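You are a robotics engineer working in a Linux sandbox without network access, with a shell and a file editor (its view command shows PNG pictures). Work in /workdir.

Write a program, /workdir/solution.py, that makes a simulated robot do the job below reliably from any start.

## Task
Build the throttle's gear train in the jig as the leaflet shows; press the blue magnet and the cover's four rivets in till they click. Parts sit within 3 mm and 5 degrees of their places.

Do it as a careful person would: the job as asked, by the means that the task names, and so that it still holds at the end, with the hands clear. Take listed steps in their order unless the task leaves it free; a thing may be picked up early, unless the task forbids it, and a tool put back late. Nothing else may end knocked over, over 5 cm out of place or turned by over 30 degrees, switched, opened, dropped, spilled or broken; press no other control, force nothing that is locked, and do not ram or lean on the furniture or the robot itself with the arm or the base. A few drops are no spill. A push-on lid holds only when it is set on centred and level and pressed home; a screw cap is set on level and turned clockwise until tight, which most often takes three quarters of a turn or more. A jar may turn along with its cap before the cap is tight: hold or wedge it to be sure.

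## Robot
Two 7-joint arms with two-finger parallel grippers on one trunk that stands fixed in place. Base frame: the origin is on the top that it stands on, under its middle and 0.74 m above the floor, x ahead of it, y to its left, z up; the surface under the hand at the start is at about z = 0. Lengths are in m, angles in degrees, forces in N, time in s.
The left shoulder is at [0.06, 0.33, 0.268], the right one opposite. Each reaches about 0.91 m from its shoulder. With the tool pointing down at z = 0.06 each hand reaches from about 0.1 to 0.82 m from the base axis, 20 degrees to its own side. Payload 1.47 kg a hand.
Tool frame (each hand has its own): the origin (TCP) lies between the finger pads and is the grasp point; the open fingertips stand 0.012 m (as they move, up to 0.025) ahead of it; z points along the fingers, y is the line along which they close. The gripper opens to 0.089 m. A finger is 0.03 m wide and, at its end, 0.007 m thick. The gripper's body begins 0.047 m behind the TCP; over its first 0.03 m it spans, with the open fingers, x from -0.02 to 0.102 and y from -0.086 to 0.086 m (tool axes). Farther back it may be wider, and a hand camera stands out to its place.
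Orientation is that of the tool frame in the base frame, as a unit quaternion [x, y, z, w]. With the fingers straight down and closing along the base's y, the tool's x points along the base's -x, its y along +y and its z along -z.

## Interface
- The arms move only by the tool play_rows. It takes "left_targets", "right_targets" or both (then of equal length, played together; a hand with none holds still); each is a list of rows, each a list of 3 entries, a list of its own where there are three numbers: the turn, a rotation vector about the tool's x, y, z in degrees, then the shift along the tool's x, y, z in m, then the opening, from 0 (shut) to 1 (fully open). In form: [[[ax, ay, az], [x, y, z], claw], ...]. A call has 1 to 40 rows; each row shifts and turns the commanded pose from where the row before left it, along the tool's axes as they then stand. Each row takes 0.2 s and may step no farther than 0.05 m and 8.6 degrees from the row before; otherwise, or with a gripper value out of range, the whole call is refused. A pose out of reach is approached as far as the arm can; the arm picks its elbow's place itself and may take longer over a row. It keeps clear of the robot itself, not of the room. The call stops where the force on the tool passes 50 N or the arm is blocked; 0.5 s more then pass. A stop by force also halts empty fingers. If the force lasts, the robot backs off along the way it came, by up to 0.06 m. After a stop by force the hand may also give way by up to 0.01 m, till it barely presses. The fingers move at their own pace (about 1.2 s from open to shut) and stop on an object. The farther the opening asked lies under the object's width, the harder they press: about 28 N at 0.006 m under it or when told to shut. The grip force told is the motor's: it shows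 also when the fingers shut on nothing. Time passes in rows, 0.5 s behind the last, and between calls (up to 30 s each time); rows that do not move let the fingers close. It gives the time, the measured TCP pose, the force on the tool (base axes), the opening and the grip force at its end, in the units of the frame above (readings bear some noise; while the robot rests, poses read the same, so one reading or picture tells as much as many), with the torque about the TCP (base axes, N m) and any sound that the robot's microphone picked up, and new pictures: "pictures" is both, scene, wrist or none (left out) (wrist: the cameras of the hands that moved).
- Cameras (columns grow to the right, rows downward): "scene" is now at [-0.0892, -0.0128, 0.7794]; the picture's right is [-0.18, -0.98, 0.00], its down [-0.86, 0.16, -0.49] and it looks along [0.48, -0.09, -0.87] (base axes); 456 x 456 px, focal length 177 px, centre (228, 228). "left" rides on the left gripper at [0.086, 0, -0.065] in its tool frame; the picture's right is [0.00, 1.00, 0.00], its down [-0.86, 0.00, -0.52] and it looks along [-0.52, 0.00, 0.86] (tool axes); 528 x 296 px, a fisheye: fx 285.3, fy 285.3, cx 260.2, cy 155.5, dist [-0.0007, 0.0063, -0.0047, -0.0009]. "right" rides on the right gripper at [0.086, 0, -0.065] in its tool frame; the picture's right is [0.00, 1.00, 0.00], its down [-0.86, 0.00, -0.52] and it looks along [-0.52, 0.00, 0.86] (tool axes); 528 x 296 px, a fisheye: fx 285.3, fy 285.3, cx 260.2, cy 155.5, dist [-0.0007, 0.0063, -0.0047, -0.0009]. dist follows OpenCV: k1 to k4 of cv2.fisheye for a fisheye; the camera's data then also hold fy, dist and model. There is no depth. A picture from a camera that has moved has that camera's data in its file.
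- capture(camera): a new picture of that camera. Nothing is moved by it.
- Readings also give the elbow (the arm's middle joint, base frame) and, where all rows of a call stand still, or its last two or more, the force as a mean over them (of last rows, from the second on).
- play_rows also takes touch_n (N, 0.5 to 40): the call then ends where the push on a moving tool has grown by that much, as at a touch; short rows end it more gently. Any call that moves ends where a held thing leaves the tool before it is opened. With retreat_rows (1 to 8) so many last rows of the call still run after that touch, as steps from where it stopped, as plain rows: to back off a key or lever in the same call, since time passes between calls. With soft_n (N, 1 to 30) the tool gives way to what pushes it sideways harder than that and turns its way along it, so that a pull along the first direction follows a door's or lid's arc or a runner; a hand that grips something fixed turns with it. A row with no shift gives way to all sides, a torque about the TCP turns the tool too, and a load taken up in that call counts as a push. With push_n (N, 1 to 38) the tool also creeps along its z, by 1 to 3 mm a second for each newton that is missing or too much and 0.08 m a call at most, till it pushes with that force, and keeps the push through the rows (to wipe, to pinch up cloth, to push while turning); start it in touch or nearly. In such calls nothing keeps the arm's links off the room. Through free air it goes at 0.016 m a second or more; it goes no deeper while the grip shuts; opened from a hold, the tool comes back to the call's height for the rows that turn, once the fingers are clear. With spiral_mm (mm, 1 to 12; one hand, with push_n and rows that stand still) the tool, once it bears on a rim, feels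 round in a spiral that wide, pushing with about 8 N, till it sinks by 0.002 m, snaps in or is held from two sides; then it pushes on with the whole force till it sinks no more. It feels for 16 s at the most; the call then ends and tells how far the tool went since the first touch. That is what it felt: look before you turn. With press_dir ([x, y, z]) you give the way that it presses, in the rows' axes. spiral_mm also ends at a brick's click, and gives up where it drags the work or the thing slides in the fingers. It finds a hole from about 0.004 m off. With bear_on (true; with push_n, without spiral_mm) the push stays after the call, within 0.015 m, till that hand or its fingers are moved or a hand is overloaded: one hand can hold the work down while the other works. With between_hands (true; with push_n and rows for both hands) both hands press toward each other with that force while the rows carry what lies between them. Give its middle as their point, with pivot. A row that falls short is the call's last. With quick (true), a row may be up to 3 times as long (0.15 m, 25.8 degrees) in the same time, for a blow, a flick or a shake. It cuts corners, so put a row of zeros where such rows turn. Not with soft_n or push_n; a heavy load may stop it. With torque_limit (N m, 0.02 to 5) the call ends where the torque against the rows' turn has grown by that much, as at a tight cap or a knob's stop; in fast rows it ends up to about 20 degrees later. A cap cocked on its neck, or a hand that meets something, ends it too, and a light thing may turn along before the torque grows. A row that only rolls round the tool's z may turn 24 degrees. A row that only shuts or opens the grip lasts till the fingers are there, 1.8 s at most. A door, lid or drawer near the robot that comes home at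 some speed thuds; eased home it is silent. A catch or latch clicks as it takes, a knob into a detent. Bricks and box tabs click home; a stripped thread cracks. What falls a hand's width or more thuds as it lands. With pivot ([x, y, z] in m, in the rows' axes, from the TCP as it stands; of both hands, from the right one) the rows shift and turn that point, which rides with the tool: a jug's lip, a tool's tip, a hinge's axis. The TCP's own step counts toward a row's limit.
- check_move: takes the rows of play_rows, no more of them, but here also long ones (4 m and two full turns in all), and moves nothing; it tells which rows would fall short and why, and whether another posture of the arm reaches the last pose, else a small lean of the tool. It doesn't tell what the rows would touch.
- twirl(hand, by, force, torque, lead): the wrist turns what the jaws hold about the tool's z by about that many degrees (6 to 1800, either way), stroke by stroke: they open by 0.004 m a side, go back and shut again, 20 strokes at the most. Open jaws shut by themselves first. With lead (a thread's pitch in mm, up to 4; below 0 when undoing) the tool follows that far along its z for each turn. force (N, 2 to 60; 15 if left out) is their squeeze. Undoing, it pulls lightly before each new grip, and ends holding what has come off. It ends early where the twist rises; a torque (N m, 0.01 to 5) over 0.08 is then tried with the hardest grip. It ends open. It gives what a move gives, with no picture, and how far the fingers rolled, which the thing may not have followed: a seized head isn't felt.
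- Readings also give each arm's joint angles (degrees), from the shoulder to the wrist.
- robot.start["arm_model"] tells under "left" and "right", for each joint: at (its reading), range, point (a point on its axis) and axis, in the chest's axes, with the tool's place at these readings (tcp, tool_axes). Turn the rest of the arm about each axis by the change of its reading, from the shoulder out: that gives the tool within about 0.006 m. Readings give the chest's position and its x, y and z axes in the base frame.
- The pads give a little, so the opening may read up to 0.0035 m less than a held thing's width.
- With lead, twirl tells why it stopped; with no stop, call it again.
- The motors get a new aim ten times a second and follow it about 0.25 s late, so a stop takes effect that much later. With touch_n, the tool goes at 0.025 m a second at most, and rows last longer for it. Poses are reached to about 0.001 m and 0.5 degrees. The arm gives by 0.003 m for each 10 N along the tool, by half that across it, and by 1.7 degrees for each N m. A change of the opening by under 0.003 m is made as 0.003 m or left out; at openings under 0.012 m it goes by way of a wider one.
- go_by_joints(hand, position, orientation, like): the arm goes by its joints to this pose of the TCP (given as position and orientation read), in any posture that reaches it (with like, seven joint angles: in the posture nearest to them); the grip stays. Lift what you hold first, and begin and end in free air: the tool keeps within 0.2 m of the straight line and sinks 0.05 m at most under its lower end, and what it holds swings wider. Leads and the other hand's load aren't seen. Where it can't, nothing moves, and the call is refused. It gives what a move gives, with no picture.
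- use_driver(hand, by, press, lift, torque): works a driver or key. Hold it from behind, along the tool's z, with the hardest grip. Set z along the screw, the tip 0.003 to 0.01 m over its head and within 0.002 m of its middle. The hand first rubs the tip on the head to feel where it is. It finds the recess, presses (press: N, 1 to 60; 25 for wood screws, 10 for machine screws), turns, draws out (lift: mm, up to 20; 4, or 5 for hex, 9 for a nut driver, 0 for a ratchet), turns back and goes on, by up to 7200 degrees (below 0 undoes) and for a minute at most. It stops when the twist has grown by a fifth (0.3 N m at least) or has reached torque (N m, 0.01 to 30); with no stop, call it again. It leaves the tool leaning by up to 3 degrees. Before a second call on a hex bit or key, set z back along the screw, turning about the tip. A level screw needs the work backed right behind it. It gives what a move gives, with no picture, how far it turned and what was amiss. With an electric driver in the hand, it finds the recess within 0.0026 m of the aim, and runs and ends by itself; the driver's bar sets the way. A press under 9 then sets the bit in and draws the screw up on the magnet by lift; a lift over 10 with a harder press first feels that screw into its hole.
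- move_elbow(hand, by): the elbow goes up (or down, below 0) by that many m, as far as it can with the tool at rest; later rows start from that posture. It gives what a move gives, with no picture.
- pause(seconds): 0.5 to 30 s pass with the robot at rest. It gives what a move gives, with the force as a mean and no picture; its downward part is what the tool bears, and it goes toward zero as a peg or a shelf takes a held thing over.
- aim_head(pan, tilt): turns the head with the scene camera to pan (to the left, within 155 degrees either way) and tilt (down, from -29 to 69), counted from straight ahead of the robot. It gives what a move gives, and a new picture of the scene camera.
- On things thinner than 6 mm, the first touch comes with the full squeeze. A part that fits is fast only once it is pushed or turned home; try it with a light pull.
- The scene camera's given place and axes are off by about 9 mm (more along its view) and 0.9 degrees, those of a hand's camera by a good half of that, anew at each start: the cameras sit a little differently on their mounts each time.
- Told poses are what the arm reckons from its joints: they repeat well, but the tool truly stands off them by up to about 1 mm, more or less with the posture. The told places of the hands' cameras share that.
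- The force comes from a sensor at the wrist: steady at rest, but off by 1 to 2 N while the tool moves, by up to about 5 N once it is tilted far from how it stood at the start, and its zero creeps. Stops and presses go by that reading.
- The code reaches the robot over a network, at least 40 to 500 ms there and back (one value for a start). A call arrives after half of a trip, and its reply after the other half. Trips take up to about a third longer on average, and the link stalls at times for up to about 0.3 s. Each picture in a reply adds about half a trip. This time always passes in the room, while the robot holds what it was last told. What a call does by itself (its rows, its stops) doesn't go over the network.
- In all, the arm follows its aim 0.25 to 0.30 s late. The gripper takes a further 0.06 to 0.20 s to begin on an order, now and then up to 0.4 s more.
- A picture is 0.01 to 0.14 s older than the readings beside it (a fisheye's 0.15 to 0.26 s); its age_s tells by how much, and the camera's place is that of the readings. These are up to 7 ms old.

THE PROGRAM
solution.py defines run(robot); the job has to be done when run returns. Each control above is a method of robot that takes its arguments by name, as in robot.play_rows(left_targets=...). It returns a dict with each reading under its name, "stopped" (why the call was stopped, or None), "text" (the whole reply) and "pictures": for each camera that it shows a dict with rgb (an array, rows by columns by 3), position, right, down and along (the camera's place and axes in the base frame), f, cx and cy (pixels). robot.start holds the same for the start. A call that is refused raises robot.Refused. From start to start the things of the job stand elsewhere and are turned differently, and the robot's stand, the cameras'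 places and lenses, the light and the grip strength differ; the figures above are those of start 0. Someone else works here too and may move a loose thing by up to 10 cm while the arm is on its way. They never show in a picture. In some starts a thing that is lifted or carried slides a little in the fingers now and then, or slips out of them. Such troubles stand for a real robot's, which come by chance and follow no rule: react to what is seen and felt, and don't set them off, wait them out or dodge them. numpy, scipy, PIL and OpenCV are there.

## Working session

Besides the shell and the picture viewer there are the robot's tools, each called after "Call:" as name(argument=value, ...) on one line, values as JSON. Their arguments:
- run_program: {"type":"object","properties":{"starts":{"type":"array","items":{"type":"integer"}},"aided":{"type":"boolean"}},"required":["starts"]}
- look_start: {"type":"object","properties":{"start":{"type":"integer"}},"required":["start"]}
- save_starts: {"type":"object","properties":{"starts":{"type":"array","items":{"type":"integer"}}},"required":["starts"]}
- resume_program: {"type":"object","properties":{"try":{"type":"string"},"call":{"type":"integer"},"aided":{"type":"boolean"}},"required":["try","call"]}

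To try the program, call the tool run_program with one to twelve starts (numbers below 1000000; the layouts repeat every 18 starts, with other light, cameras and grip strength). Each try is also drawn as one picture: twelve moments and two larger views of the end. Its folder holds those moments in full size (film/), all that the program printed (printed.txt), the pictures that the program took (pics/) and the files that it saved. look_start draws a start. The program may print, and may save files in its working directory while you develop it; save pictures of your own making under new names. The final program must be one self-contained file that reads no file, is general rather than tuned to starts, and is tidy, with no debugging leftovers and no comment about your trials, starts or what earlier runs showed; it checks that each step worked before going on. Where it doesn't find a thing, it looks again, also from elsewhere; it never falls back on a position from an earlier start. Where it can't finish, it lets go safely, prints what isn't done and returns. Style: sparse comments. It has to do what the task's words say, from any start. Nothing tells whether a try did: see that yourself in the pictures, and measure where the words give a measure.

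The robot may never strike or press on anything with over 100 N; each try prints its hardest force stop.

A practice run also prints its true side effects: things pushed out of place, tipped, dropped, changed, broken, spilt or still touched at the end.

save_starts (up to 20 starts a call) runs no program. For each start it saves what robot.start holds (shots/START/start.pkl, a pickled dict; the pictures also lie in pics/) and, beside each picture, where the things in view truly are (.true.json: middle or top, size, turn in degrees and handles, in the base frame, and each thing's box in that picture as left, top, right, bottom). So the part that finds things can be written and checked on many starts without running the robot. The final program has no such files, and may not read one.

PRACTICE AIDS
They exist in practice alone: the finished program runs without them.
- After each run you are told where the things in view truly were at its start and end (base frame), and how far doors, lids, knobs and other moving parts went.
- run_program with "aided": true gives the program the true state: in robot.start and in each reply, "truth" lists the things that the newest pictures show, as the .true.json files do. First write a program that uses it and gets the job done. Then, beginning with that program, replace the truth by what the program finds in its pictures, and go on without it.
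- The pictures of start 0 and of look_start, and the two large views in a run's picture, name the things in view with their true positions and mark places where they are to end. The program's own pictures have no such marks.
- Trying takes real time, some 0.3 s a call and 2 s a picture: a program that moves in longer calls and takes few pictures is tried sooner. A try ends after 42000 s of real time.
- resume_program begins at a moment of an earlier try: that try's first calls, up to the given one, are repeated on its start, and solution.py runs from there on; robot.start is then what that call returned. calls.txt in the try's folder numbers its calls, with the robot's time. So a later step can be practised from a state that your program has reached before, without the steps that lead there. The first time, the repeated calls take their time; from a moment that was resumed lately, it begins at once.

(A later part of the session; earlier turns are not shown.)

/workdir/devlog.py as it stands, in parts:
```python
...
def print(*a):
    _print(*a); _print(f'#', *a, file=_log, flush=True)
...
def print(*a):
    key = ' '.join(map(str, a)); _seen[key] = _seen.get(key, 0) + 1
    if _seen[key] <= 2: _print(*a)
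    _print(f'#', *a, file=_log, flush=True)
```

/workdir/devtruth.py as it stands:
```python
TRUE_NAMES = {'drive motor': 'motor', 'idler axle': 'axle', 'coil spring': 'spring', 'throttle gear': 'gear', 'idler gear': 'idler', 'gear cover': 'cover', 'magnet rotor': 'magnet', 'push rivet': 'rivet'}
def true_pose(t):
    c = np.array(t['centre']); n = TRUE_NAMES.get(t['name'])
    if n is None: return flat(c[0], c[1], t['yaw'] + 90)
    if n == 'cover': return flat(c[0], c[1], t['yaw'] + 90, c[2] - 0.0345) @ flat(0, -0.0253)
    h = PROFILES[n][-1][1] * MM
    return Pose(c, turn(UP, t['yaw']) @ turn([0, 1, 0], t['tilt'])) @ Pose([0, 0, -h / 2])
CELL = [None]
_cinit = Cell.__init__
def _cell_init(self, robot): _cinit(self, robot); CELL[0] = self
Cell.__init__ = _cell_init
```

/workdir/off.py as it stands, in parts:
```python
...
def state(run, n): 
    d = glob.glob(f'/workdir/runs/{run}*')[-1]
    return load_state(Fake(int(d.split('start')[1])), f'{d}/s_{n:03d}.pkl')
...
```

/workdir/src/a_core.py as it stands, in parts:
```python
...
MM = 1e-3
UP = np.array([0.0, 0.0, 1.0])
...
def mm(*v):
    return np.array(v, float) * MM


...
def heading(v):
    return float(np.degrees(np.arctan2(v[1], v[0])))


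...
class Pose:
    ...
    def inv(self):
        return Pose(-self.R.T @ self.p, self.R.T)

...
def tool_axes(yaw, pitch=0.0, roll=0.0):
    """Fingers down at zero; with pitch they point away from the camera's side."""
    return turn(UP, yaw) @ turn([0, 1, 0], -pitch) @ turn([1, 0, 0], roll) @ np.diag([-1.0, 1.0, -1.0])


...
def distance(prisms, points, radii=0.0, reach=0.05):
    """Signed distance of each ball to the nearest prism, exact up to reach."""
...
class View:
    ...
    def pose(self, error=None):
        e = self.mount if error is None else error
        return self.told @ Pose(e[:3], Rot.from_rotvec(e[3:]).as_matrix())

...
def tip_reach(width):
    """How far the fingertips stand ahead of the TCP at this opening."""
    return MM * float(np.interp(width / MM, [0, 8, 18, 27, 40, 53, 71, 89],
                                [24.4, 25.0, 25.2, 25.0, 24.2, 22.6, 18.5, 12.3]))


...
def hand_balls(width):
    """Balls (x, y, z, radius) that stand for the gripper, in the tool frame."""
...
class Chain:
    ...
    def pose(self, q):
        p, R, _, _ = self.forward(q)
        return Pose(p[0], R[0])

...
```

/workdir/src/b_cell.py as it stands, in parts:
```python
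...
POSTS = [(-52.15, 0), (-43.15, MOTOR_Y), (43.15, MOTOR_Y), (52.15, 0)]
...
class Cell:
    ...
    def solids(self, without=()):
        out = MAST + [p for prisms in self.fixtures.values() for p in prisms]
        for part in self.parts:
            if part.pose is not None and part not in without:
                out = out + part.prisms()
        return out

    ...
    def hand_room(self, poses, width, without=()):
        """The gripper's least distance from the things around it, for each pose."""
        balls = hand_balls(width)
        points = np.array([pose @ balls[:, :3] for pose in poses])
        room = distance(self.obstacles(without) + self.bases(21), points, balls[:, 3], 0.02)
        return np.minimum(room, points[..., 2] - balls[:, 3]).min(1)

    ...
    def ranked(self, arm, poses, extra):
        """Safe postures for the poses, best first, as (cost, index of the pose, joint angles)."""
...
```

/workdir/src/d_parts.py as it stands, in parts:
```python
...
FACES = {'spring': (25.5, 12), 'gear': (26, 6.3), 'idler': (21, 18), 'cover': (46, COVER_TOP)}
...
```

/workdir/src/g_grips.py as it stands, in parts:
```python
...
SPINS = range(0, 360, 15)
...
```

```bash
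cd /workdir && python3 sm.py 031 | cut -c1-200; grep -h "# level" runs/031_*/log.txt | tr '\n' ' '
```

```text
== 031_start19
140 # held v_140_insert axle 0.83 0.06 [-0.  -0.  -2.9] 0.73 TRUE [-0.3 -0.1 -0.1] tilt 1/0
210 # inspect spring 0.94 err [-2.7  0.3  0. ] tilt 0/0 yaw -0/-87.0
214 # relay idler right (14, 0) 1.0 48 [0.45 0.03 0.  ] 0
297 # magnet: no free way for the arm
402 # relay rivet right (14, 7) 7.8 48 [0.23 0.09 0.01] 90
458 # relay rivet left (14, 6) 7.6 48 [0.23 0.09 0.01] 90
461 # rivet: no free way for the arm
467 # relay rivet right (14, 7) 7.9 48 [0.23 0.09 0.01] 90
521 # relay rivet right (14, 7) 7.1 48 [0.23 0.09 0.01] 90
604 # The gear train is built; the magnet and all four rivets clicked.
   end 606
== 031_start21
221 # held v_221_insert idler 0.96 0.23 [-0.   0.  -1.8] 0.74 TRUE [-2.3  0.2 -0.5] tilt 0/0
273 # relay rivet left (14, 6) 6.6 48 [ 0.41 -0.13  0.01] 90
283 # held v_283_lay rivet 0.95 0.82 [0.  0.  2.4] 0.79 TRUE [ 1.1 -0.1  0.4] tilt 90/90
324 # relay rivet left (14, 6) 7.1 48 [ 0.41 -0.1   0.01] 90
410 # relay rivet right (14, 4) 5.7 48 [ 0.41 -0.08  0.01] 90
462 # The gear train is built; the magnet and all four rivets clicked.
   end 465
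== 031_start23
308 # relay rivet left (14, 4) 6.1 48 [0.2  0.21 0.01] 90
438 # The gear train is built; the magnet and all four rivets clicked.
   end 440
== 031_start24
60 # motor: the motor is not between the fingers
79 # held v_079_insert motor 0.63 0.91 [ 1.  -0.   3.5] 0.63 TRUE [ 1.2 -0.2  2.8] tilt 3/0
84 # in TRUE [ 2.3 -0.3  2.7] tilt 0/1
148 # spring: the hand is caught under something
148 # aslant [ 39. -23.   0.]
458 # rivet: the rivet cannot be reached to press it
     (x14)
458 # Stopped, as the rivet could not be fitted. Not fitted: rivet.
   end 460
== 031_start27
89 # held v_089_insert axle 0.56 0.05 [0.  0.  0.2] 0.73 TRUE [ 2.5  0.3 -0.6] tilt 0/0
268 # inspect rivet 0.93 err [ 28.4 -12.   -0. ] tilt 90/90 yaw -162/-74.0
275 # hover rivet 0.0 1.0 [0. 0. 0.] err [ 80.4 -45.   -0. ] tilt 90/90 yaw -162/-143.0 True
275 # rivet: the rivet is no longer where it was
282 # relay rivet right (6, 6) 11.8 48 [0.47 0.11 0.01] 90
295 # aslant [-45.   0.   0.]
347 # relay rivet right (14, 6) 6.6 48 [0.47 0.13 0.01] 90
476 # The gear train is built; the magnet and all four rivets clicked.
   end 478
== 031_start44
78 # racked 0.45 -0.34 err [-3.3 -0.6 -0. ] tilt 0/0 yaw 0/-90.0
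81 # racked 0.57 -0.36 err [-2.8 -0.4 -0. ] tilt 0/0 yaw 0/-90.0
86 # gripped v_086_see_gripped axle 0.68 0.08 [ 1.1  0.  -0.3] TRUE [ 2.8  0.1 -0.7] tilt 0/0
108 # inspect spring 0.89 err [-2.8  0.3  0. ] tilt 0/0 yaw -0/99.0
111 # hover spring 0.91 1.0 [-0.5   0.51  0.  ] err [-3.3  0.8  0. ] tilt 0/0 yaw 0/99.0 True
115 # gripped v_115_see_gripped spring 0.89 0.81 [-0.1  0.   0. ] TRUE [ 2.9  0.6 -0. ] tilt 0/0
119 # held v_119_insert spring 0.93 0.83 [0. 0. 3.] 0.71 TRUE [ 2.5 -0.2  0.1] tilt 0/0
124 # in TRUE [ 1.3 -0.7 -4.2] tilt 0/1
141 # hover gear 0.95 1.0 [-1.93 -0.24  0.  ] err [-3.6  1.1 -0. ] tilt 0/0 yaw -13/138.0 False
145 # gripped v_145_see_gripped gear 0.73 0.97 [-14.2  -0.   14.1] TRUE [ 1.5 -0.6 -1.5] tilt 0/0
177 # gripped v_177_see_gripped magnet 0.93 0.63 [0.7 0.  0. ] TRUE [ 2.4  0.6 -0.5] tilt 0/0
186 # in TRUE [ 1.1  0.6 -0.5] tilt 5/1
201 # inspect idler 0.99 err [-2.6 -0.1 -0.5] tilt 0/0 yaw 1/-136.0
267 # relay rivet left (14, 6) 6.7 48 [ 0.32 -0.16  0.01] 90
277 # held v_277_lay rivet 0.93 0.79 [-0.   0.  -0.1] 0.78 TRUE [ 0.9 -0.7 -2.4] tilt 90/90
296 # held v_296_insert rivet 0.77 0.69 [-0.3  0.  -0.3] 0.01 TRUE [-2.5  0.8  0.7] tilt 1/0
304 # in TRUE [-2.4  0.5 -1.1] tilt 1/2
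365 # relay rivet right (14, 5) 6.1 48 [ 0.29 -0.19  0.01] 90
392 # gripped v_392_see_gripped rivet 0.82 0.65 [ 0.7 -0.   1.1] TRUE [ 1.3 -0.3  2.3] tilt 90/90
396 # held v_396_insert rivet 0.91 0.65 [-0.2  0.  -0.3] 0.26 TRUE [-3.5 -0.6  1.1] tilt 2/0
401 # in TRUE [-3.4 -0.7  0.4] tilt 1/1
419 # relay rivet right (14, 4) 5.6 48 [ 0.35 -0.08  0.01] 90
473 # The gear train is built; the magnet and all four rivets clicked.
   end 475
```

```bash
cd /workdir && grep "press touch" runs/031_start44/log.txt | tr '\n' ' '; echo; grep "press touch" runs/030_start44/log.txt | tr '\n' ' '; echo; sed -n '/^43[0-9] /,$p' runs/031_start24/log.txt | cut -c1-200 | head -50; sed -n '/^5[0-9] /,/^64 /p' runs/031_start24/log.txt | cut -c1-260 | head -30
```

```text
# press touch motor [0.2 0.2 0.1] # press touch axle [ 0.6 -0.4 -2.1] # press touch spring [ 0.4 -0.4 -2.1] # press touch gear [ 0.2  0.3 -1.5] # press touch magnet [ 0.3  0.5 -0.7] # press touch idler [ 0.4 -0.1  0.7] # press touch cover [ 0.3  0.  -3. ] # press touch rivet [ 0.3 -0.5 -0.3] # press touch rivet [0.2 0.4 1.8] # press touch rivet [0.2 0.1 0. ] # press touch rivet [0.6 0.1 1.6] 
# press touch motor [-0.1  0.7  0.2] # press touch axle [ 0.2 -0.8 -2. ] # press touch spring [ 0.6 -0.7 -2.2] # press touch gear [ 0.2 -0.8 -3.2] # press touch gear [ 0.2 -0.3 -3.7] # press touch gear [ 0.3 -0.6 -3.8] # press touch gear [ 0.4 -0.7 -3.4] # press touch gear [ 0.1 -0.5 -3.9] # press touch gear [ 0.4 -0.4 -3.7] # press touch gear [ 0.2 -0.4 -3.3] # press touch gear [ 0.4 -0.7 -3.4] # press touch gear [-0.1 -0.6 -3.6] # press touch gear [ 0.4 -0.6 -3.4] # press touch gear [ 0.2 -1.1 -3.7] # press touch gear [ 0.4 -0.3 -3.7] 
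430 t685.5 c68 r676 l swing_to<follow<travel<look_at   p [339.0, -284.8, 74.2] F [0.1, -0.2, -0.2] w 0.0 g 22.7 J[ 21  56  46  89  12  37 -90] 
431 t686.8 c68 r677 l swing_to<follow<travel<look_at   p [273.8, -328.6, 76.0] F [-0.3, -0.3, -0.1] w 0.0 g 22.4 J[ 38  63  45  67  -9  58 -84] 
432 t686.8 c68 r677 l look<look<look_at<inspect   p [273.8, -328.6, 76.0] F [-0.3, -0.3, -0.1] w 0.0 g None  taken
433 t691.9 c69 r681 l swing_to<follow<travel<look_at   p [265.1, -333.7, 80.5] F [-0.1, -0.4, -0.1] w 0.0 g 22.8 J[ 43  61  42  64 -17  61 104] 
434 t691.9 c69 r682 l look<look<look_at<inspect   p [265.1, -333.7, 80.5] F [-0.1, -0.4, -0.1] w 0.0 g None  taken
# inspect rivet 0.95 err [ 0.  -2.2 -0. ] tilt 90/90 yaw 35/-145.0
# plan left (14, 2) 6.0 [-20.3   0.   33.7] 26 [0. 0. 1.]
435 t695.1 c71 r686 l grip<take<fetch<fit_part 1  p [265.6, -333.7, 80.6] F [0.0, -0.2, -0.2] w 26.0 g 0.1  
436 t700.1 c71 r688 l swing_to<follow<travel<take   p [257.1, -338.4, 72.3] F [0.2, -0.5, -0.2] w 26.0 g 0.0 J[  31   68   46   72   24   53 -107] 
437 t700.1 c71 r689 l look<look<take<fetch   p [257.1, -338.4, 72.3] F [0.2, -0.5, -0.2] w 26.0 g None  taken
# hover rivet 0.98 1.0 [1.14 0.71 0.  ] err [ 1.2 -1.5 -0. ] tilt 90/90 yaw 36/-145.0 True
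438 t701.0 c71 r690 l line<settle<take<fetch 1  p [258.1, -337.4, 63.0] F [0.1, -0.5, -0.3] w 26.0 g 0.1  
439 t703.4 c71 r691 l line<take<fetch<fit_part 9 {'touch_n': 6} p [258.2, -337.4, 27.1] F [0.2, -0.5, -0.4] w 26.0 g 0.1  
440 t705.2 c71 r692 l grip<take<fetch<fit_part 1  p [258.2, -337.4, 27.1] F [0.2, -0.5, -0.3] w 13.9 g 18.8  
441 t705.2 c71 r693 l look<look<see_gripped<take   p [258.2, -337.4, 27.1] F [0.2, -0.5, -0.3] w 13.9 g None  taken
# gripped v_441_see_gripped rivet 0.91 0.7 [ 0.4 -0.   0.8] TRUE [-0.1  0.6 -0.1] tilt 90/90
442 t707.8 c71 r695 l line<lift<take<fetch 9 {'touch_n': 10} p [258.3, -337.3, 72.6] F [-0.1, -0.3, -0.5] w 13.9 g 19.1  
443 t710.2 c72 r699 l swing_to<follow<travel<carry   p [339.2, -284.4, 74.4] F [-0.4, -0.6, -0.4] w 13.9 g 19.6 J[ 21  56  46  89  12  37 -90] 
444 t712.8 c72 r701 l swing_to<follow<travel<carry   p [298.2, 63.8, 206.4] F [-0.3, -0.3, 0.1] w 13.9 g 19.3 J[  56  -36    0  161  -33   37 -116] 
445 t713.8 c72 r702 l swing_to<follow<travel<carry   p [298.2, 63.3, 151.8] F [-0.2, -0.6, 0.1] w 13.9 g 19.2 J[  52  -28    1  165  -45   26 -104] 
446 t713.8 c72 r703 l look<look<insert<fit_part   p [298.2, 63.3, 151.8] F [-0.2, -0.6, 0.1] w 13.9 g None  taken
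# held v_446_insert rivet 0.93 0.7 [0.3 0.  0.4] 0.25 TRUE [-0.2 -0.   0.2] tilt 0/0
447 t714.8 c72 r704 l line<settle<insert<fit_part 1  p [297.3, 63.3, 148.4] F [-0.2, -0.6, 0.2] w 13.9 g 19.2  
448 t715.6 c72 r704 l line<settle<insert<fit_part 1  p [298.7, 62.2, 149.6] F [-0.4, -0.5, -0.2] w 13.9 g 19.1  
449 t716.4 c72 r705 l line<settle<insert<fit_part 1  p [298.6, 63.5, 149.6] F [-0.5, -0.3, 0.0] w 13.9 g 18.7  
450 t717.6 c72 r706 l line<insert<fit_part<run 3 {'touch_n': 4} p [297.5, 63.3, 140.8] F [-0.5, -0.4, -0.1] w 13.9 g 19.6  
451 t718.4 c72 r706 l line<settle<insert<fit_part 1  p [298.8, 63.1, 142.2] F [-0.5, -0.5, 0.0] w 13.9 g 19.4  
452 t719.2 c72 r707 l line<settle<insert<fit_part 1  p [297.6, 63.2, 140.9] F [-0.8, -0.5, 0.0] w 13.9 g 18.9  
453 t721.0 c72 r709 l line<insert<fit_part<run 7 {'touch_n': 4} p [297.9, 63.1, 136.2] F [-0.4, -0.2, 0.0] w 13.9 g 19.2  stopped in row 6 (left hand): TOUCH
# down rivet [-0.   0.   4.9]
454 t724.2 c72 r713 l insert<fit_part<run<<module> 3 {'push_n': 8, 'spiral_mm': 5, 'press_dir': [0.5, -0.0, 0.86]} p [297.0, 64.1, 123.5] F [0.0, -0.4, 1.1] w 13.7 g 19.5  the left tool went since the
# spiral rivet [-0.4  0.9 -7.4]
455 t724.2 c72 r714 l look<look<insert<fit_part   p [297.0, 64.1, 123.5] F [0.0, -0.4, 1.1] w 13.7 g None  taken
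# in TRUE [-0.5  0.1 -0.8] tilt 2/1
456 t725.3 c72 r715 l grip<let_go<insert<fit_part 1  p [297.0, 64.1, 123.4] F [-0.6, -0.2, 0.1] w 18.7 g 0.1  
457 t727.7 c72 r716 l line<lift<let_go<insert 9 {'touch_n': 10} p [296.9, 64.2, 168.8] F [-0.7, -0.4, -0.2] w 18.7 g 0.0  
458 t727.7 c72 r717 l look<look<insert<fit_part   p [296.9, 64.2, 168.8] F [-0.7, -0.4, -0.2] w 18.7 g None  taken
# seated rivet 0.89 0.87 [([-43.7, 62.1, 104.0], 0, 177.0), ([-52.5, 0.0, 102.0], 0, -146.0)]
# rivet: the rivet cannot be reached to press it
# STATE 458 rivet
# rivet: the rivet cannot be reached to press it
# STATE 458 rivet
# rivet: the rivet cannot be reached to press it
# STATE 458 rivet
# rivet: the rivet cannot be reached to press it
# STATE 458 rivet
# rivet: the rivet cannot be reached to press it
# STATE 458 rivet
# rivet: the rivet cannot be reached to press it
# STATE 458 rivet
50 t85.8 c20 r90 r swing_to<follow<park<travel   p [196.4, -563.5, 348.4] F [0.1, 0.0, 0.3] w 88.8 g 0.0 J[-58 -40  -1 132  -1  89   1] 
51 t88.0 c20 r91 l swing_to<follow<travel<look_at   p [320.1, 441.7, 106.5] F [0.2, -0.4, -0.5] w 88.8 g 0.0 J[-30 -10  -1 148  12  61  22] 
52 t88.0 c20 r92 l look<look<look_at<inspect   p [320.1, 441.7, 106.5] F [0.2, -0.4, -0.5] w 88.8 g None  taken
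# inspect motor 0.71 err [ 1.1 -0.3 -0. ] tilt 0/0 yaw 0/172.0
# plan left (29, 0) 2.0 [ 0.   0.  65.4] 41 [0. 0. 1.]
53 t92.4 c22 r99 l grip<take<fetch<fit_part 1  p [320.2, 441.7, 106.5] F [0.2, 0.0, -0.5] w 40.8 g 0.0  
54 t93.7 c22 r100 l swing_to<follow<travel<take   p [304.7, 414.4, 110.4] F [0.2, 0.1, -0.2] w 40.8 g 0.0 J[-19 -33   0 168   0  46  41] 
55 t93.7 c22 r100 l look<look<take<fetch   p [304.7, 414.4, 110.4] F [0.2, 0.1, -0.2] w 40.8 g None  taken
# hover motor 0.76 1.0 [-1.25 -1.31  0.  ] err [-0.1 -1.6 -0. ] tilt 0/0 yaw 0/172.0 True
56 t94.6 c23 r101 l line<settle<take<fetch 1  p [303.6, 413.5, 100.3] F [0.3, 0.0, -0.4] w 40.8 g 0.0  
57 t97.2 c23 r102 l line<take<fetch<fit_part 9 {'touch_n': 6} p [303.6, 413.1, 64.5] F [0.2, 0.0, -0.3] w 40.8 g 0.0  
58 t98.6 c23 r103 l grip<take<fetch<fit_part 1  p [303.7, 413.1, 64.7] F [0.4, 0.2, -0.1] w 29.5 g 22.5  
59 t98.6 c23 r104 l look<look<see_gripped<take   p [303.7, 413.1, 64.7] F [0.4, 0.2, -0.1] w 29.5 g None  taken
# gripped v_059_see_gripped motor 0.65 0.86 [ 0.3 -0.  -0. ] TRUE [ 0.5 -0.1 -0. ] tilt 0/0
60 t101.2 c23 r106 l line<lift<take<fetch 9 {'touch_n': 10} p [304.2, 412.9, 110.0] F [0.3, -0.1, -0.4] w 20.8 g 0.1  stopped in row 9 (left hand): the held thing left the tool; the commanded pose is now the measured one
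# motor: the motor is not between the fingers
61 t102.4 c23 r107 l grip<recover<fit_part<run 1  p [304.2, 412.9, 109.8] F [0.1, 0.1, -0.3] w 32.9 g 0.1  
# STATE 61 motor
62 t104.2 c23 r108 l swing_to<follow<travel<look_at   p [284.3, 378.9, 279.7] F [-0.6, 0.2, -0.2] w 32.9 g 0.0 J[ 16 -68   2 161 -29  80  80] 
63 t104.2 c23 r109 l look<look<look_at<seek   p [284.3, 378.9, 279.7] F [-0.6, 0.2, -0.2] w 32.9 g None  taken
64 t106.5 c23 r111 l swing_to<follow<travel<look_at   p [314.7, 367.5, 102.2] F [-0.2, 0.1, 0.0] w 32.9 g 0.0 J[ 12 -24   2 166 -38  53 130] 
```

```bash
cd /workdir && sed -n '/^13[0-9] /,/^156 /p' runs/031_start24/log.txt | cut -c1-230 | head -50; echo; sed -n '/^29[0-9] /,/^304 /p' runs/031_start19/log.txt | cut -c1-230 | head -30;  sed -n '/^45[6-9] /,/^468 /p' runs/031_start19/log.txt | cut -c1-230 | head -30
```

```text
130 t208.0 c32 r213 l look<look<take<fetch   p [321.6, 264.6, 72.0] F [0.1, 0.1, -0.4] w 42.8 g None  taken
# hover spring 0.92 1.0 [-0.98  0.41  0.  ] err [-0.2 -1.1  0. ] tilt 0/0 yaw 4/-63.0 True
131 t209.0 c32 r213 l line<settle<take<fetch 1  p [320.2, 265.2, 62.1] F [0.4, -0.2, 0.0] w 42.4 g 0.0  
132 t211.4 c32 r215 l line<take<fetch<fit_part 9 {'touch_n': 6} p [320.7, 265.2, 27.3] F [0.2, 0.0, -0.2] w 42.4 g 0.1  
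133 t212.8 c32 r217 l grip<take<fetch<fit_part 1  p [320.8, 265.2, 27.3] F [0.1, 0.1, 0.0] w 31.6 g 22.6  
134 t212.8 c32 r217 l look<look<see_gripped<take   p [320.8, 265.2, 27.3] F [0.1, 0.1, 0.0] w 31.6 g None  taken
# gripped v_134_see_gripped spring 0.87 0.81 [ 0.7 -0.  -0. ] TRUE [ 0.1  0.2 -0. ] tilt 0/0
135 t215.4 c32 r220 l line<lift<take<fetch 9 {'touch_n': 10} p [320.7, 265.1, 72.8] F [0.1, -0.3, -0.5] w 31.6 g 22.6  
136 t218.2 c33 r224 l swing_to<follow<travel<carry   p [361.0, -3.4, 180.5] F [-0.1, -0.1, -0.5] w 31.6 g 22.4 J[ 42  -1   6 126   0  54  18] 
137 t219.9 c33 r225 l swing_to<follow<travel<carry   p [360.5, -3.5, 155.4] F [0.2, -0.1, -0.2] w 31.6 g 22.7 J[ 42   1   6 128   0  50  18] 
138 t219.9 c33 r226 l look<look<insert<fit_part   p [360.5, -3.5, 155.4] F [0.2, -0.1, -0.2] w 31.6 g None  taken
# jig 48 [0.06 0.   0.07 0.04] 0.27
# held v_138_insert spring 0.9 0.82 [-0.   0.   0.9] 0.71 TRUE [-0.4  0.7  0.1] tilt 0/0
139 t220.9 c33 r227 l line<settle<insert<fit_part 1  p [360.4, -4.9, 153.1] F [0.3, -0.1, -0.1] w 31.6 g 22.1  
140 t221.7 c33 r228 l line<settle<insert<fit_part 1  p [360.5, -4.8, 153.4] F [0.2, -0.2, 0.0] w 31.6 g 22.9  
141 t222.5 c33 r229 l line<settle<insert<fit_part 1  p [360.4, -3.7, 153.2] F [0.0, 0.0, -0.1] w 31.6 g 22.6  
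142 t223.7 c33 r230 l line<insert<fit_part<run 3 {'touch_n': 4} p [360.6, -3.9, 145.4] F [0.2, -0.3, -0.1] w 31.6 g 22.9  
143 t228.9 c33 r235 l line<insert<fit_part<run 31 {'touch_n': 4} p [360.3, -3.7, 115.1] F [0.4, -0.3, -0.4] w 31.6 g 23.1  stopped in row 23 (left hand): TOUCH
# down spring [-0.1  0.4  9.7]
144 t246.7 c33 r260 l insert<fit_part<run<<module> 3 {'push_n': 8, 'spiral_mm': 5, 'press_dir': [-0.0, 0.0, 1.0]} p [359.5, -2.0, 103.5] F [0.3, -12.5, 4.9] w 30.7 g 26.4  the left tool went since the first touch: [-0.0007, 0.0017
# spiral spring [-0.4  1.6 -1.9]
145 t246.7 c33 r261 l look<look<insert<fit_part   p [359.5, -2.0, 103.5] F [0.3, -12.5, 4.9] w 30.7 g None  taken
# in TRUE [-0.3 -0.3 -1.8] tilt 0/2
146 t248.7 c33 r262 l grip<let_go<insert<fit_part 1  p [359.6, -2.1, 103.5] F [0.4, 0.2, -0.1] w 35.2 g 0.1  
147 t249.8 c33 r263 l line<lift<let_go<insert 9 {'touch_n': 10} p [360.2, -0.6, 104.3] F [0.1, -1.6, 0.1] w 34.8 g 0.1  stopped in row 3 (left hand): TOUCH
148 t250.6 c33 r264 l line<lift<let_go<insert 1 {'touch_n': 6} p [359.4, -1.5, 106.1] F [0.4, -0.2, -0.3] w 35.2 g 0.0  
# spring: the hand is caught under something
# aslant [ 39. -23.   0.]
149 t251.7 c33 r264 l line<lift<recover<fit_part 2 {'touch_n': 10} p [359.1, -1.3, 116.5] F [-0.1, 0.0, -0.2] w 35.2 g 0.1  
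150 t254.7 c33 r266 l line<lift<recover<fit_part 12 {'touch_n': 10} p [398.5, -23.7, 151.3] F [-0.1, 0.1, -0.3] w 35.2 g 0.1  
# STATE 150 spring
151 t258.4 c34 r269 l swing_to<follow<travel<look_at   p [360.4, 37.7, 152.4] F [0.4, -0.4, -0.3] w 35.2 g 0.1 J[ 36 -12   1 149  50  33 -93] 
152 t258.4 c34 r269 l look<look<look_at<inspect   p [360.4, 37.7, 152.4] F [0.4, -0.4, -0.3] w 35.2 g None  taken
153 t260.5 c35 r272 l swing_to<follow<travel<look_at   p [359.9, 37.7, 177.2] F [0.3, -0.2, -0.2] w 35.2 g 0.1 J[ 35 -15   2 148  45  36 -89] 
154 t264.9 c35 r274 l swing_to<follow<travel<look_at   p [367.4, 9.9, 161.5] F [0.2, 0.1, -0.3] w 35.2 g 0.0 J[ 33  -1  10 131  12  49  95] 
155 t264.9 c35 r274 l look<look<look_at<inspect   p [367.4, 9.9, 161.5] F [0.2, 0.1, -0.3] w 35.2 g None  taken
# inspect spring 0.86 err [-0.  -1.6 -0.1] tilt 3/0 yaw 6/-86.0
# plan right (31, 1) 3.7 [-6.   0.  29.5] 36 [0. 0. 1.]
156 t269.6 c37 r279 r grip<take<fetch<fit_part 1  p [195.0, -563.6, 348.0] F [0.2, 0.2, 0.2] w 35.5 g 0.0  

290 t588.3 c72 r560 r swing_to<follow<travel<look_at   p [204.9, -88.9, 76.8] F [1.2, -0.4, 0.2] w 25.0 g 0.0 J[ 25  -4  49 149 -22  58 150] 
291 t588.3 c72 r561 r look<look<look_at<inspect   p [204.9, -88.9, 76.8] F [1.2, -0.4, 0.2] w 25.0 g None  taken
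292 t594.4 c72 r565 r swing_to<follow<travel<look_at   p [198.8, -108.3, 81.8] F [1.2, -0.4, 0.2] w 25.0 g 0.1 J[ 35 -29  42 168  -3  39 -75] 
293 t594.4 c72 r566 r look<look<look_at<inspect   p [198.8, -108.3, 81.8] F [1.2, -0.4, 0.2] w 25.0 g None  taken
# inspect magnet 0.91 err [-0.1 -0.2 -0.5] tilt 0/0 yaw 4/-19.0
# plan left (20, 2) 7.0 [-1.1  0.  31.3] 32 [0. 0. 1.]
294 t598.2 c74 r570 l grip<take<fetch<fit_part 1  p [194.9, 564.0, 347.9] F [0.7, 0.1, -0.4] w 32.0 g 0.1  
295 t600.0 c74 r572 r swing_to<follow<park<travel   p [199.8, -108.7, 137.1] F [1.4, -0.2, 0.0] w 25.0 g 0.1 J[ 34 -42  42 164   7  53 -87] 
296 t602.0 c74 r573 r swing_to<follow<park<travel   p [343.3, -308.4, 245.6] F [1.1, 0.0, 0.2] w 25.0 g 0.0 J[-12 -41  20 148   3  71 -43] 
297 t604.1 c74 r575 r swing_to<follow<park<travel   p [194.1, -564.2, 348.3] F [1.0, -0.4, 0.4] w 25.0 g 0.1 J[-58 -40  -2 132  -1  89   1] 
# magnet: no free way for the arm
# STATE 297 magnet
298 t608.4 c76 r578 l swing_to<follow<travel<look_at   p [450.9, 320.6, 255.7] F [0.7, -0.1, -0.6] w 32.0 g 0.2 J[-13 -16  22 129 -12  68  47] 
299 t611.1 c76 r580 l swing_to<follow<travel<look_at   p [213.3, -123.1, 141.0] F [0.4, -0.1, -0.2] w 32.0 g 0.1 J[ 30   9  46 125 -23  48  91] 
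300 t613.2 c76 r581 l swing_to<follow<travel<look_at   p [212.0, -123.2, 86.1] F [0.4, 0.1, 0.1] w 32.0 g 0.2 J[ 30  18  46 127 -35  43 101] 
301 t613.2 c76 r582 l look<look<look_at<inspect   p [212.0, -123.2, 86.1] F [0.4, 0.1, 0.1] w 32.0 g None  taken
302 t618.2 c79 r590 l swing_to<follow<travel<look_at   p [211.7, -123.0, 141.2] F [0.7, -0.4, -0.5] w 32.0 g 0.0 J[ 31   9  46 125 -23  48  91] 
303 t620.2 c79 r592 l swing_to<follow<travel<look_at   p [451.1, 321.0, 256.1] F [0.6, 0.1, -0.4] w 32.0 g 0.1 J[-13 -16  22 129 -12  68  46] 
304 t623.0 c79 r593 l swing_to<follow<travel<look_at   p [195.6, 563.7, 347.4] F [0.6, 0.1, -0.1] w 32.0 g 0.1 J[-56 -41  -2 132  -2  88   2] 
456 t902.8 c105 r826 r look<look<look_at<inspect   p [115.2, -88.7, 87.4] F [1.0, -0.4, 0.3] w 0.0 g None  taken
457 t907.1 c105 r829 r swing_to<follow<travel<look_at   p [108.4, -88.7, 87.1] F [1.0, -0.2, -0.1] w 0.0 g 23.0 J[ 42 -36  45 166  28  49 120] 
458 t907.1 c105 r829 r look<look<look_at<inspect   p [108.4, -88.7, 87.1] F [1.0, -0.2, -0.1] w 0.0 g None  taken
# inspect rivet 0.95 err [ 0.1  0.3 -0. ] tilt 90/90 yaw -98/82.0
# relay rivet left (14, 6) 7.6 48 [0.23 0.09 0.01] 90
459 t921.1 c117 r848 l grip<take<lay_anew<fetch 1  p [194.8, 563.9, 348.5] F [0.7, 0.1, 0.1] w 26.1 g 0.0  
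460 t923.4 c117 r850 r swing_to<follow<park<travel   p [335.1, -246.5, 218.7] F [0.8, -0.4, -0.1] w 0.0 g 22.4 J[ -9 -38  22 149  14  69  60] 
461 t926.3 c117 r852 r swing_to<follow<park<travel   p [195.9, -563.1, 347.6] F [1.1, -0.4, -0.2] w 0.0 g 22.9 J[-58 -40  -1 132  -1  89   1] 
# rivet: no free way for the arm
# STATE 461 rivet
462 t930.3 c119 r855 l swing_to<follow<travel<look_at   p [416.9, 270.5, 250.9] F [0.3, 0.1, 0.2] w 26.1 g 0.0 J[-18 -15  22 126  11  78 -62] 
463 t932.8 c119 r857 l swing_to<follow<travel<look_at   p [151.8, -94.7, 167.2] F [0.5, 0.6, 0.2] w 26.1 g 0.0 J[  21   10   45  121   23   67 -126] 
464 t934.1 c119 r857 l swing_to<follow<travel<look_at   p [152.2, -95.0, 77.2] F [0.6, 0.6, 0.2] w 26.1 g 0.0 J[  22   23   46  126   15   52 -124] 
465 t934.1 c119 r858 l look<look<look_at<inspect   p [152.2, -95.0, 77.2] F [0.6, 0.6, 0.2] w 26.1 g None  taken
466 t939.7 c119 r862 l swing_to<follow<travel<look_at   p [126.3, -94.9, 86.6] F [0.6, 0.1, 0.1] w 26.1 g 0.1 J[ 34  10  44 134   3  41  75] 
467 t939.7 c119 r863 l look<look<look_at<inspect   p [126.3, -94.9, 86.6] F [0.6, 0.1, 0.1] w 26.1 g None  taken
# inspect rivet 0.96 err [ 0.6  1.4 -0. ] tilt 90/90 yaw -98/82.0
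# relay rivet right (14, 7) 7.9 48 [0.23 0.09 0.01] 90
468 t951.2 c128 r877 r grip<take<lay_anew<fetch 1  p [195.4, -564.2, 347.5] F [1.1, -0.4, 0.0] w 26.1 g 0.1  
```

```bash
cd /workdir && for d in runs/031_*; do echo -n "$d: "; grep -B1 "press touch" $d/log.txt | grep -v "^--" | awk '/^[0-9]/{h=$5} /^#/{gsub(/[\[\]]/," "); printf "%s:%s %s | ", substr($4,1,3), h, $NF}'; echo; done; cat > t35.py <<'EOF'
from off import *
cell=state('031_start24',458)
for p in cell.parts: print(p.name,p.fitted,None if p.pose is None else np.round(cell.jig.inv()@p.pose.p/MM,1), np.round(heading(p.pose.R[:,0])))
part=[p for p in cell.parts if p.name=='rivet' and p.seat==POSTS[1]][0]
width, level = mm(*FACES.get(part.name, (0, part.height)))
top = part.pose @ np.r_[part.middle[:2], level] + cell.jig.R @ mm(np.sign(part.seat[0]), 0, 0)
tools = [Pose(top + UP * (tip_reach(width) + MM), tool_axes(heading(cell.jig.R[:, 0]) + yaw)) for yaw in SPINS]
print(np.round(cell.hand_room(tools,0.001,[part])/MM,1))
for k in (6,18):
  b=hand_balls(0.001); P=tools[k]@b[:,:3]; d=distance(cell.solids([part]),P,b[:,3]); j=d.argmin(); print(b[j]/MM, cell.jig.inv()@P[j]/MM)
for arm in cell.arms.values(): print([ (round(c,1),i) for c,i,q in cell.ranked(arm,tools,np.zeros(24))[:8]])
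EOF
python3 t35.py
```

```text
runs/031_start19: mot:r -0.2 | axl:l -0.7 | spr:r -0.1 | gea:r -0.5 | mag:l -0.4 | idl:l -0.6 | cov:r -0.5 | riv:r 1.6 | riv:r 1.7 | riv:r 1.7 | riv:r 1.5 | 
runs/031_start21: mot:l -0. | axl:l 0.2 | spr:l -0.1 | gea:l -0.3 | mag:l 1.5 | idl:r -0.3 | cov:l -0.6 | riv:l 1.3 | riv:l 1.5 | riv:l 1.4 | riv:r 1.5 | 
runs/031_start23: mot:l -0.2 | axl:l -0.1 | spr:l 0.7 | gea:l -0.1 | mag:r 0. | idl:r -0.5 | cov:r -1.6 | riv:r 1.2 | riv:r 1.3 | riv:r 1. | riv:r 1.2 | 
runs/031_start24: mot:l -0.5 | axl:l 1. | spr:r 0.7 | gea:r 0.4 | mag:l 1.5 | idl:l 0.4 | cov:r -1.1 | riv:r 1.9 | riv:r 2.1 | riv:l 1.2 | 
runs/031_start27: mot:l 0.8 | axl:l 0.2 | spr:l 0.4 | gea:l 0.3 | mag:l 1.4 | idl:l -0.3 | cov:r 0. | riv:l 1.2 | riv:r 1.6 | riv:l 1.4 | riv:l 1.3 | 
runs/031_start44: mot:r 0.1 | axl:l -2.1 | spr:l -2.1 | gea:l -1.5 | mag:l -0.7 | idl:r 0.7 | cov:l -3. | riv:l -0.3 | riv:r 1.8 | riv:l 0. | riv:r 1.6 | 
cover True [-0.3  0.5 79.5] -0.0
gear True [-0.1 -0.3 90. ] -165.0
idler True [ 0.2 35.2 85.5] 105.0
magnet True [ -0.   -0.6 106. ] 60.0
spring True [ 0.2 -0.2 77.8] -90.0
motor True [ 0.  61.3 42.3] -135.0
axle True [-0.4 35.3 70.8] 105.0
rivet True [43.2 62.  89. ] 165.0
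rivet True [52.2  0.  89. ] 135.0
rivet True [-52.1  -1.1  89. ] 30.0
rivet True [-43.2  60.9  89. ] -15.0
[ 0.5 -0.3 -0.5 -0.4  0.4  2.5  2.2  0.3 -0.4 -0.5 -0.3  0.6  0.5 -0.3 -0.5 -0.4  0.4  2.5  2.2  0.3 -0.4 -0.5 -0.3  0.6]
[ 12.   -10.    11.47   3.  ] [-34.16  48.95 128.92]
[-12.    10.    11.47   3.  ] [-34.16  48.95 128.92]
[(np.float64(0.2), np.int64(3)), (np.float64(0.2), np.int64(2)), (np.float64(0.2), np.int64(1)), (np.float64(0.2), np.int64(1)), (np.float64(0.2), np.int64(2)), (np.float64(0.2), np.int64(3)), (np.float64(0.2), np.int64(3)), (np.float64(0.2), np.int64(2))]
[(np.float64(0.4), np.int64(0)), (np.float64(0.4), np.int64(0)), (np.float64(0.4), np.int64(0)), (np.float64(0.5), np.int64(23)), (np.float64(0.5), np.int64(23)), (np.float64(0.5), np.int64(23)), (np.float64(0.5), np.int64(22)), (np.float64(0.5), np.int64(22))]
```

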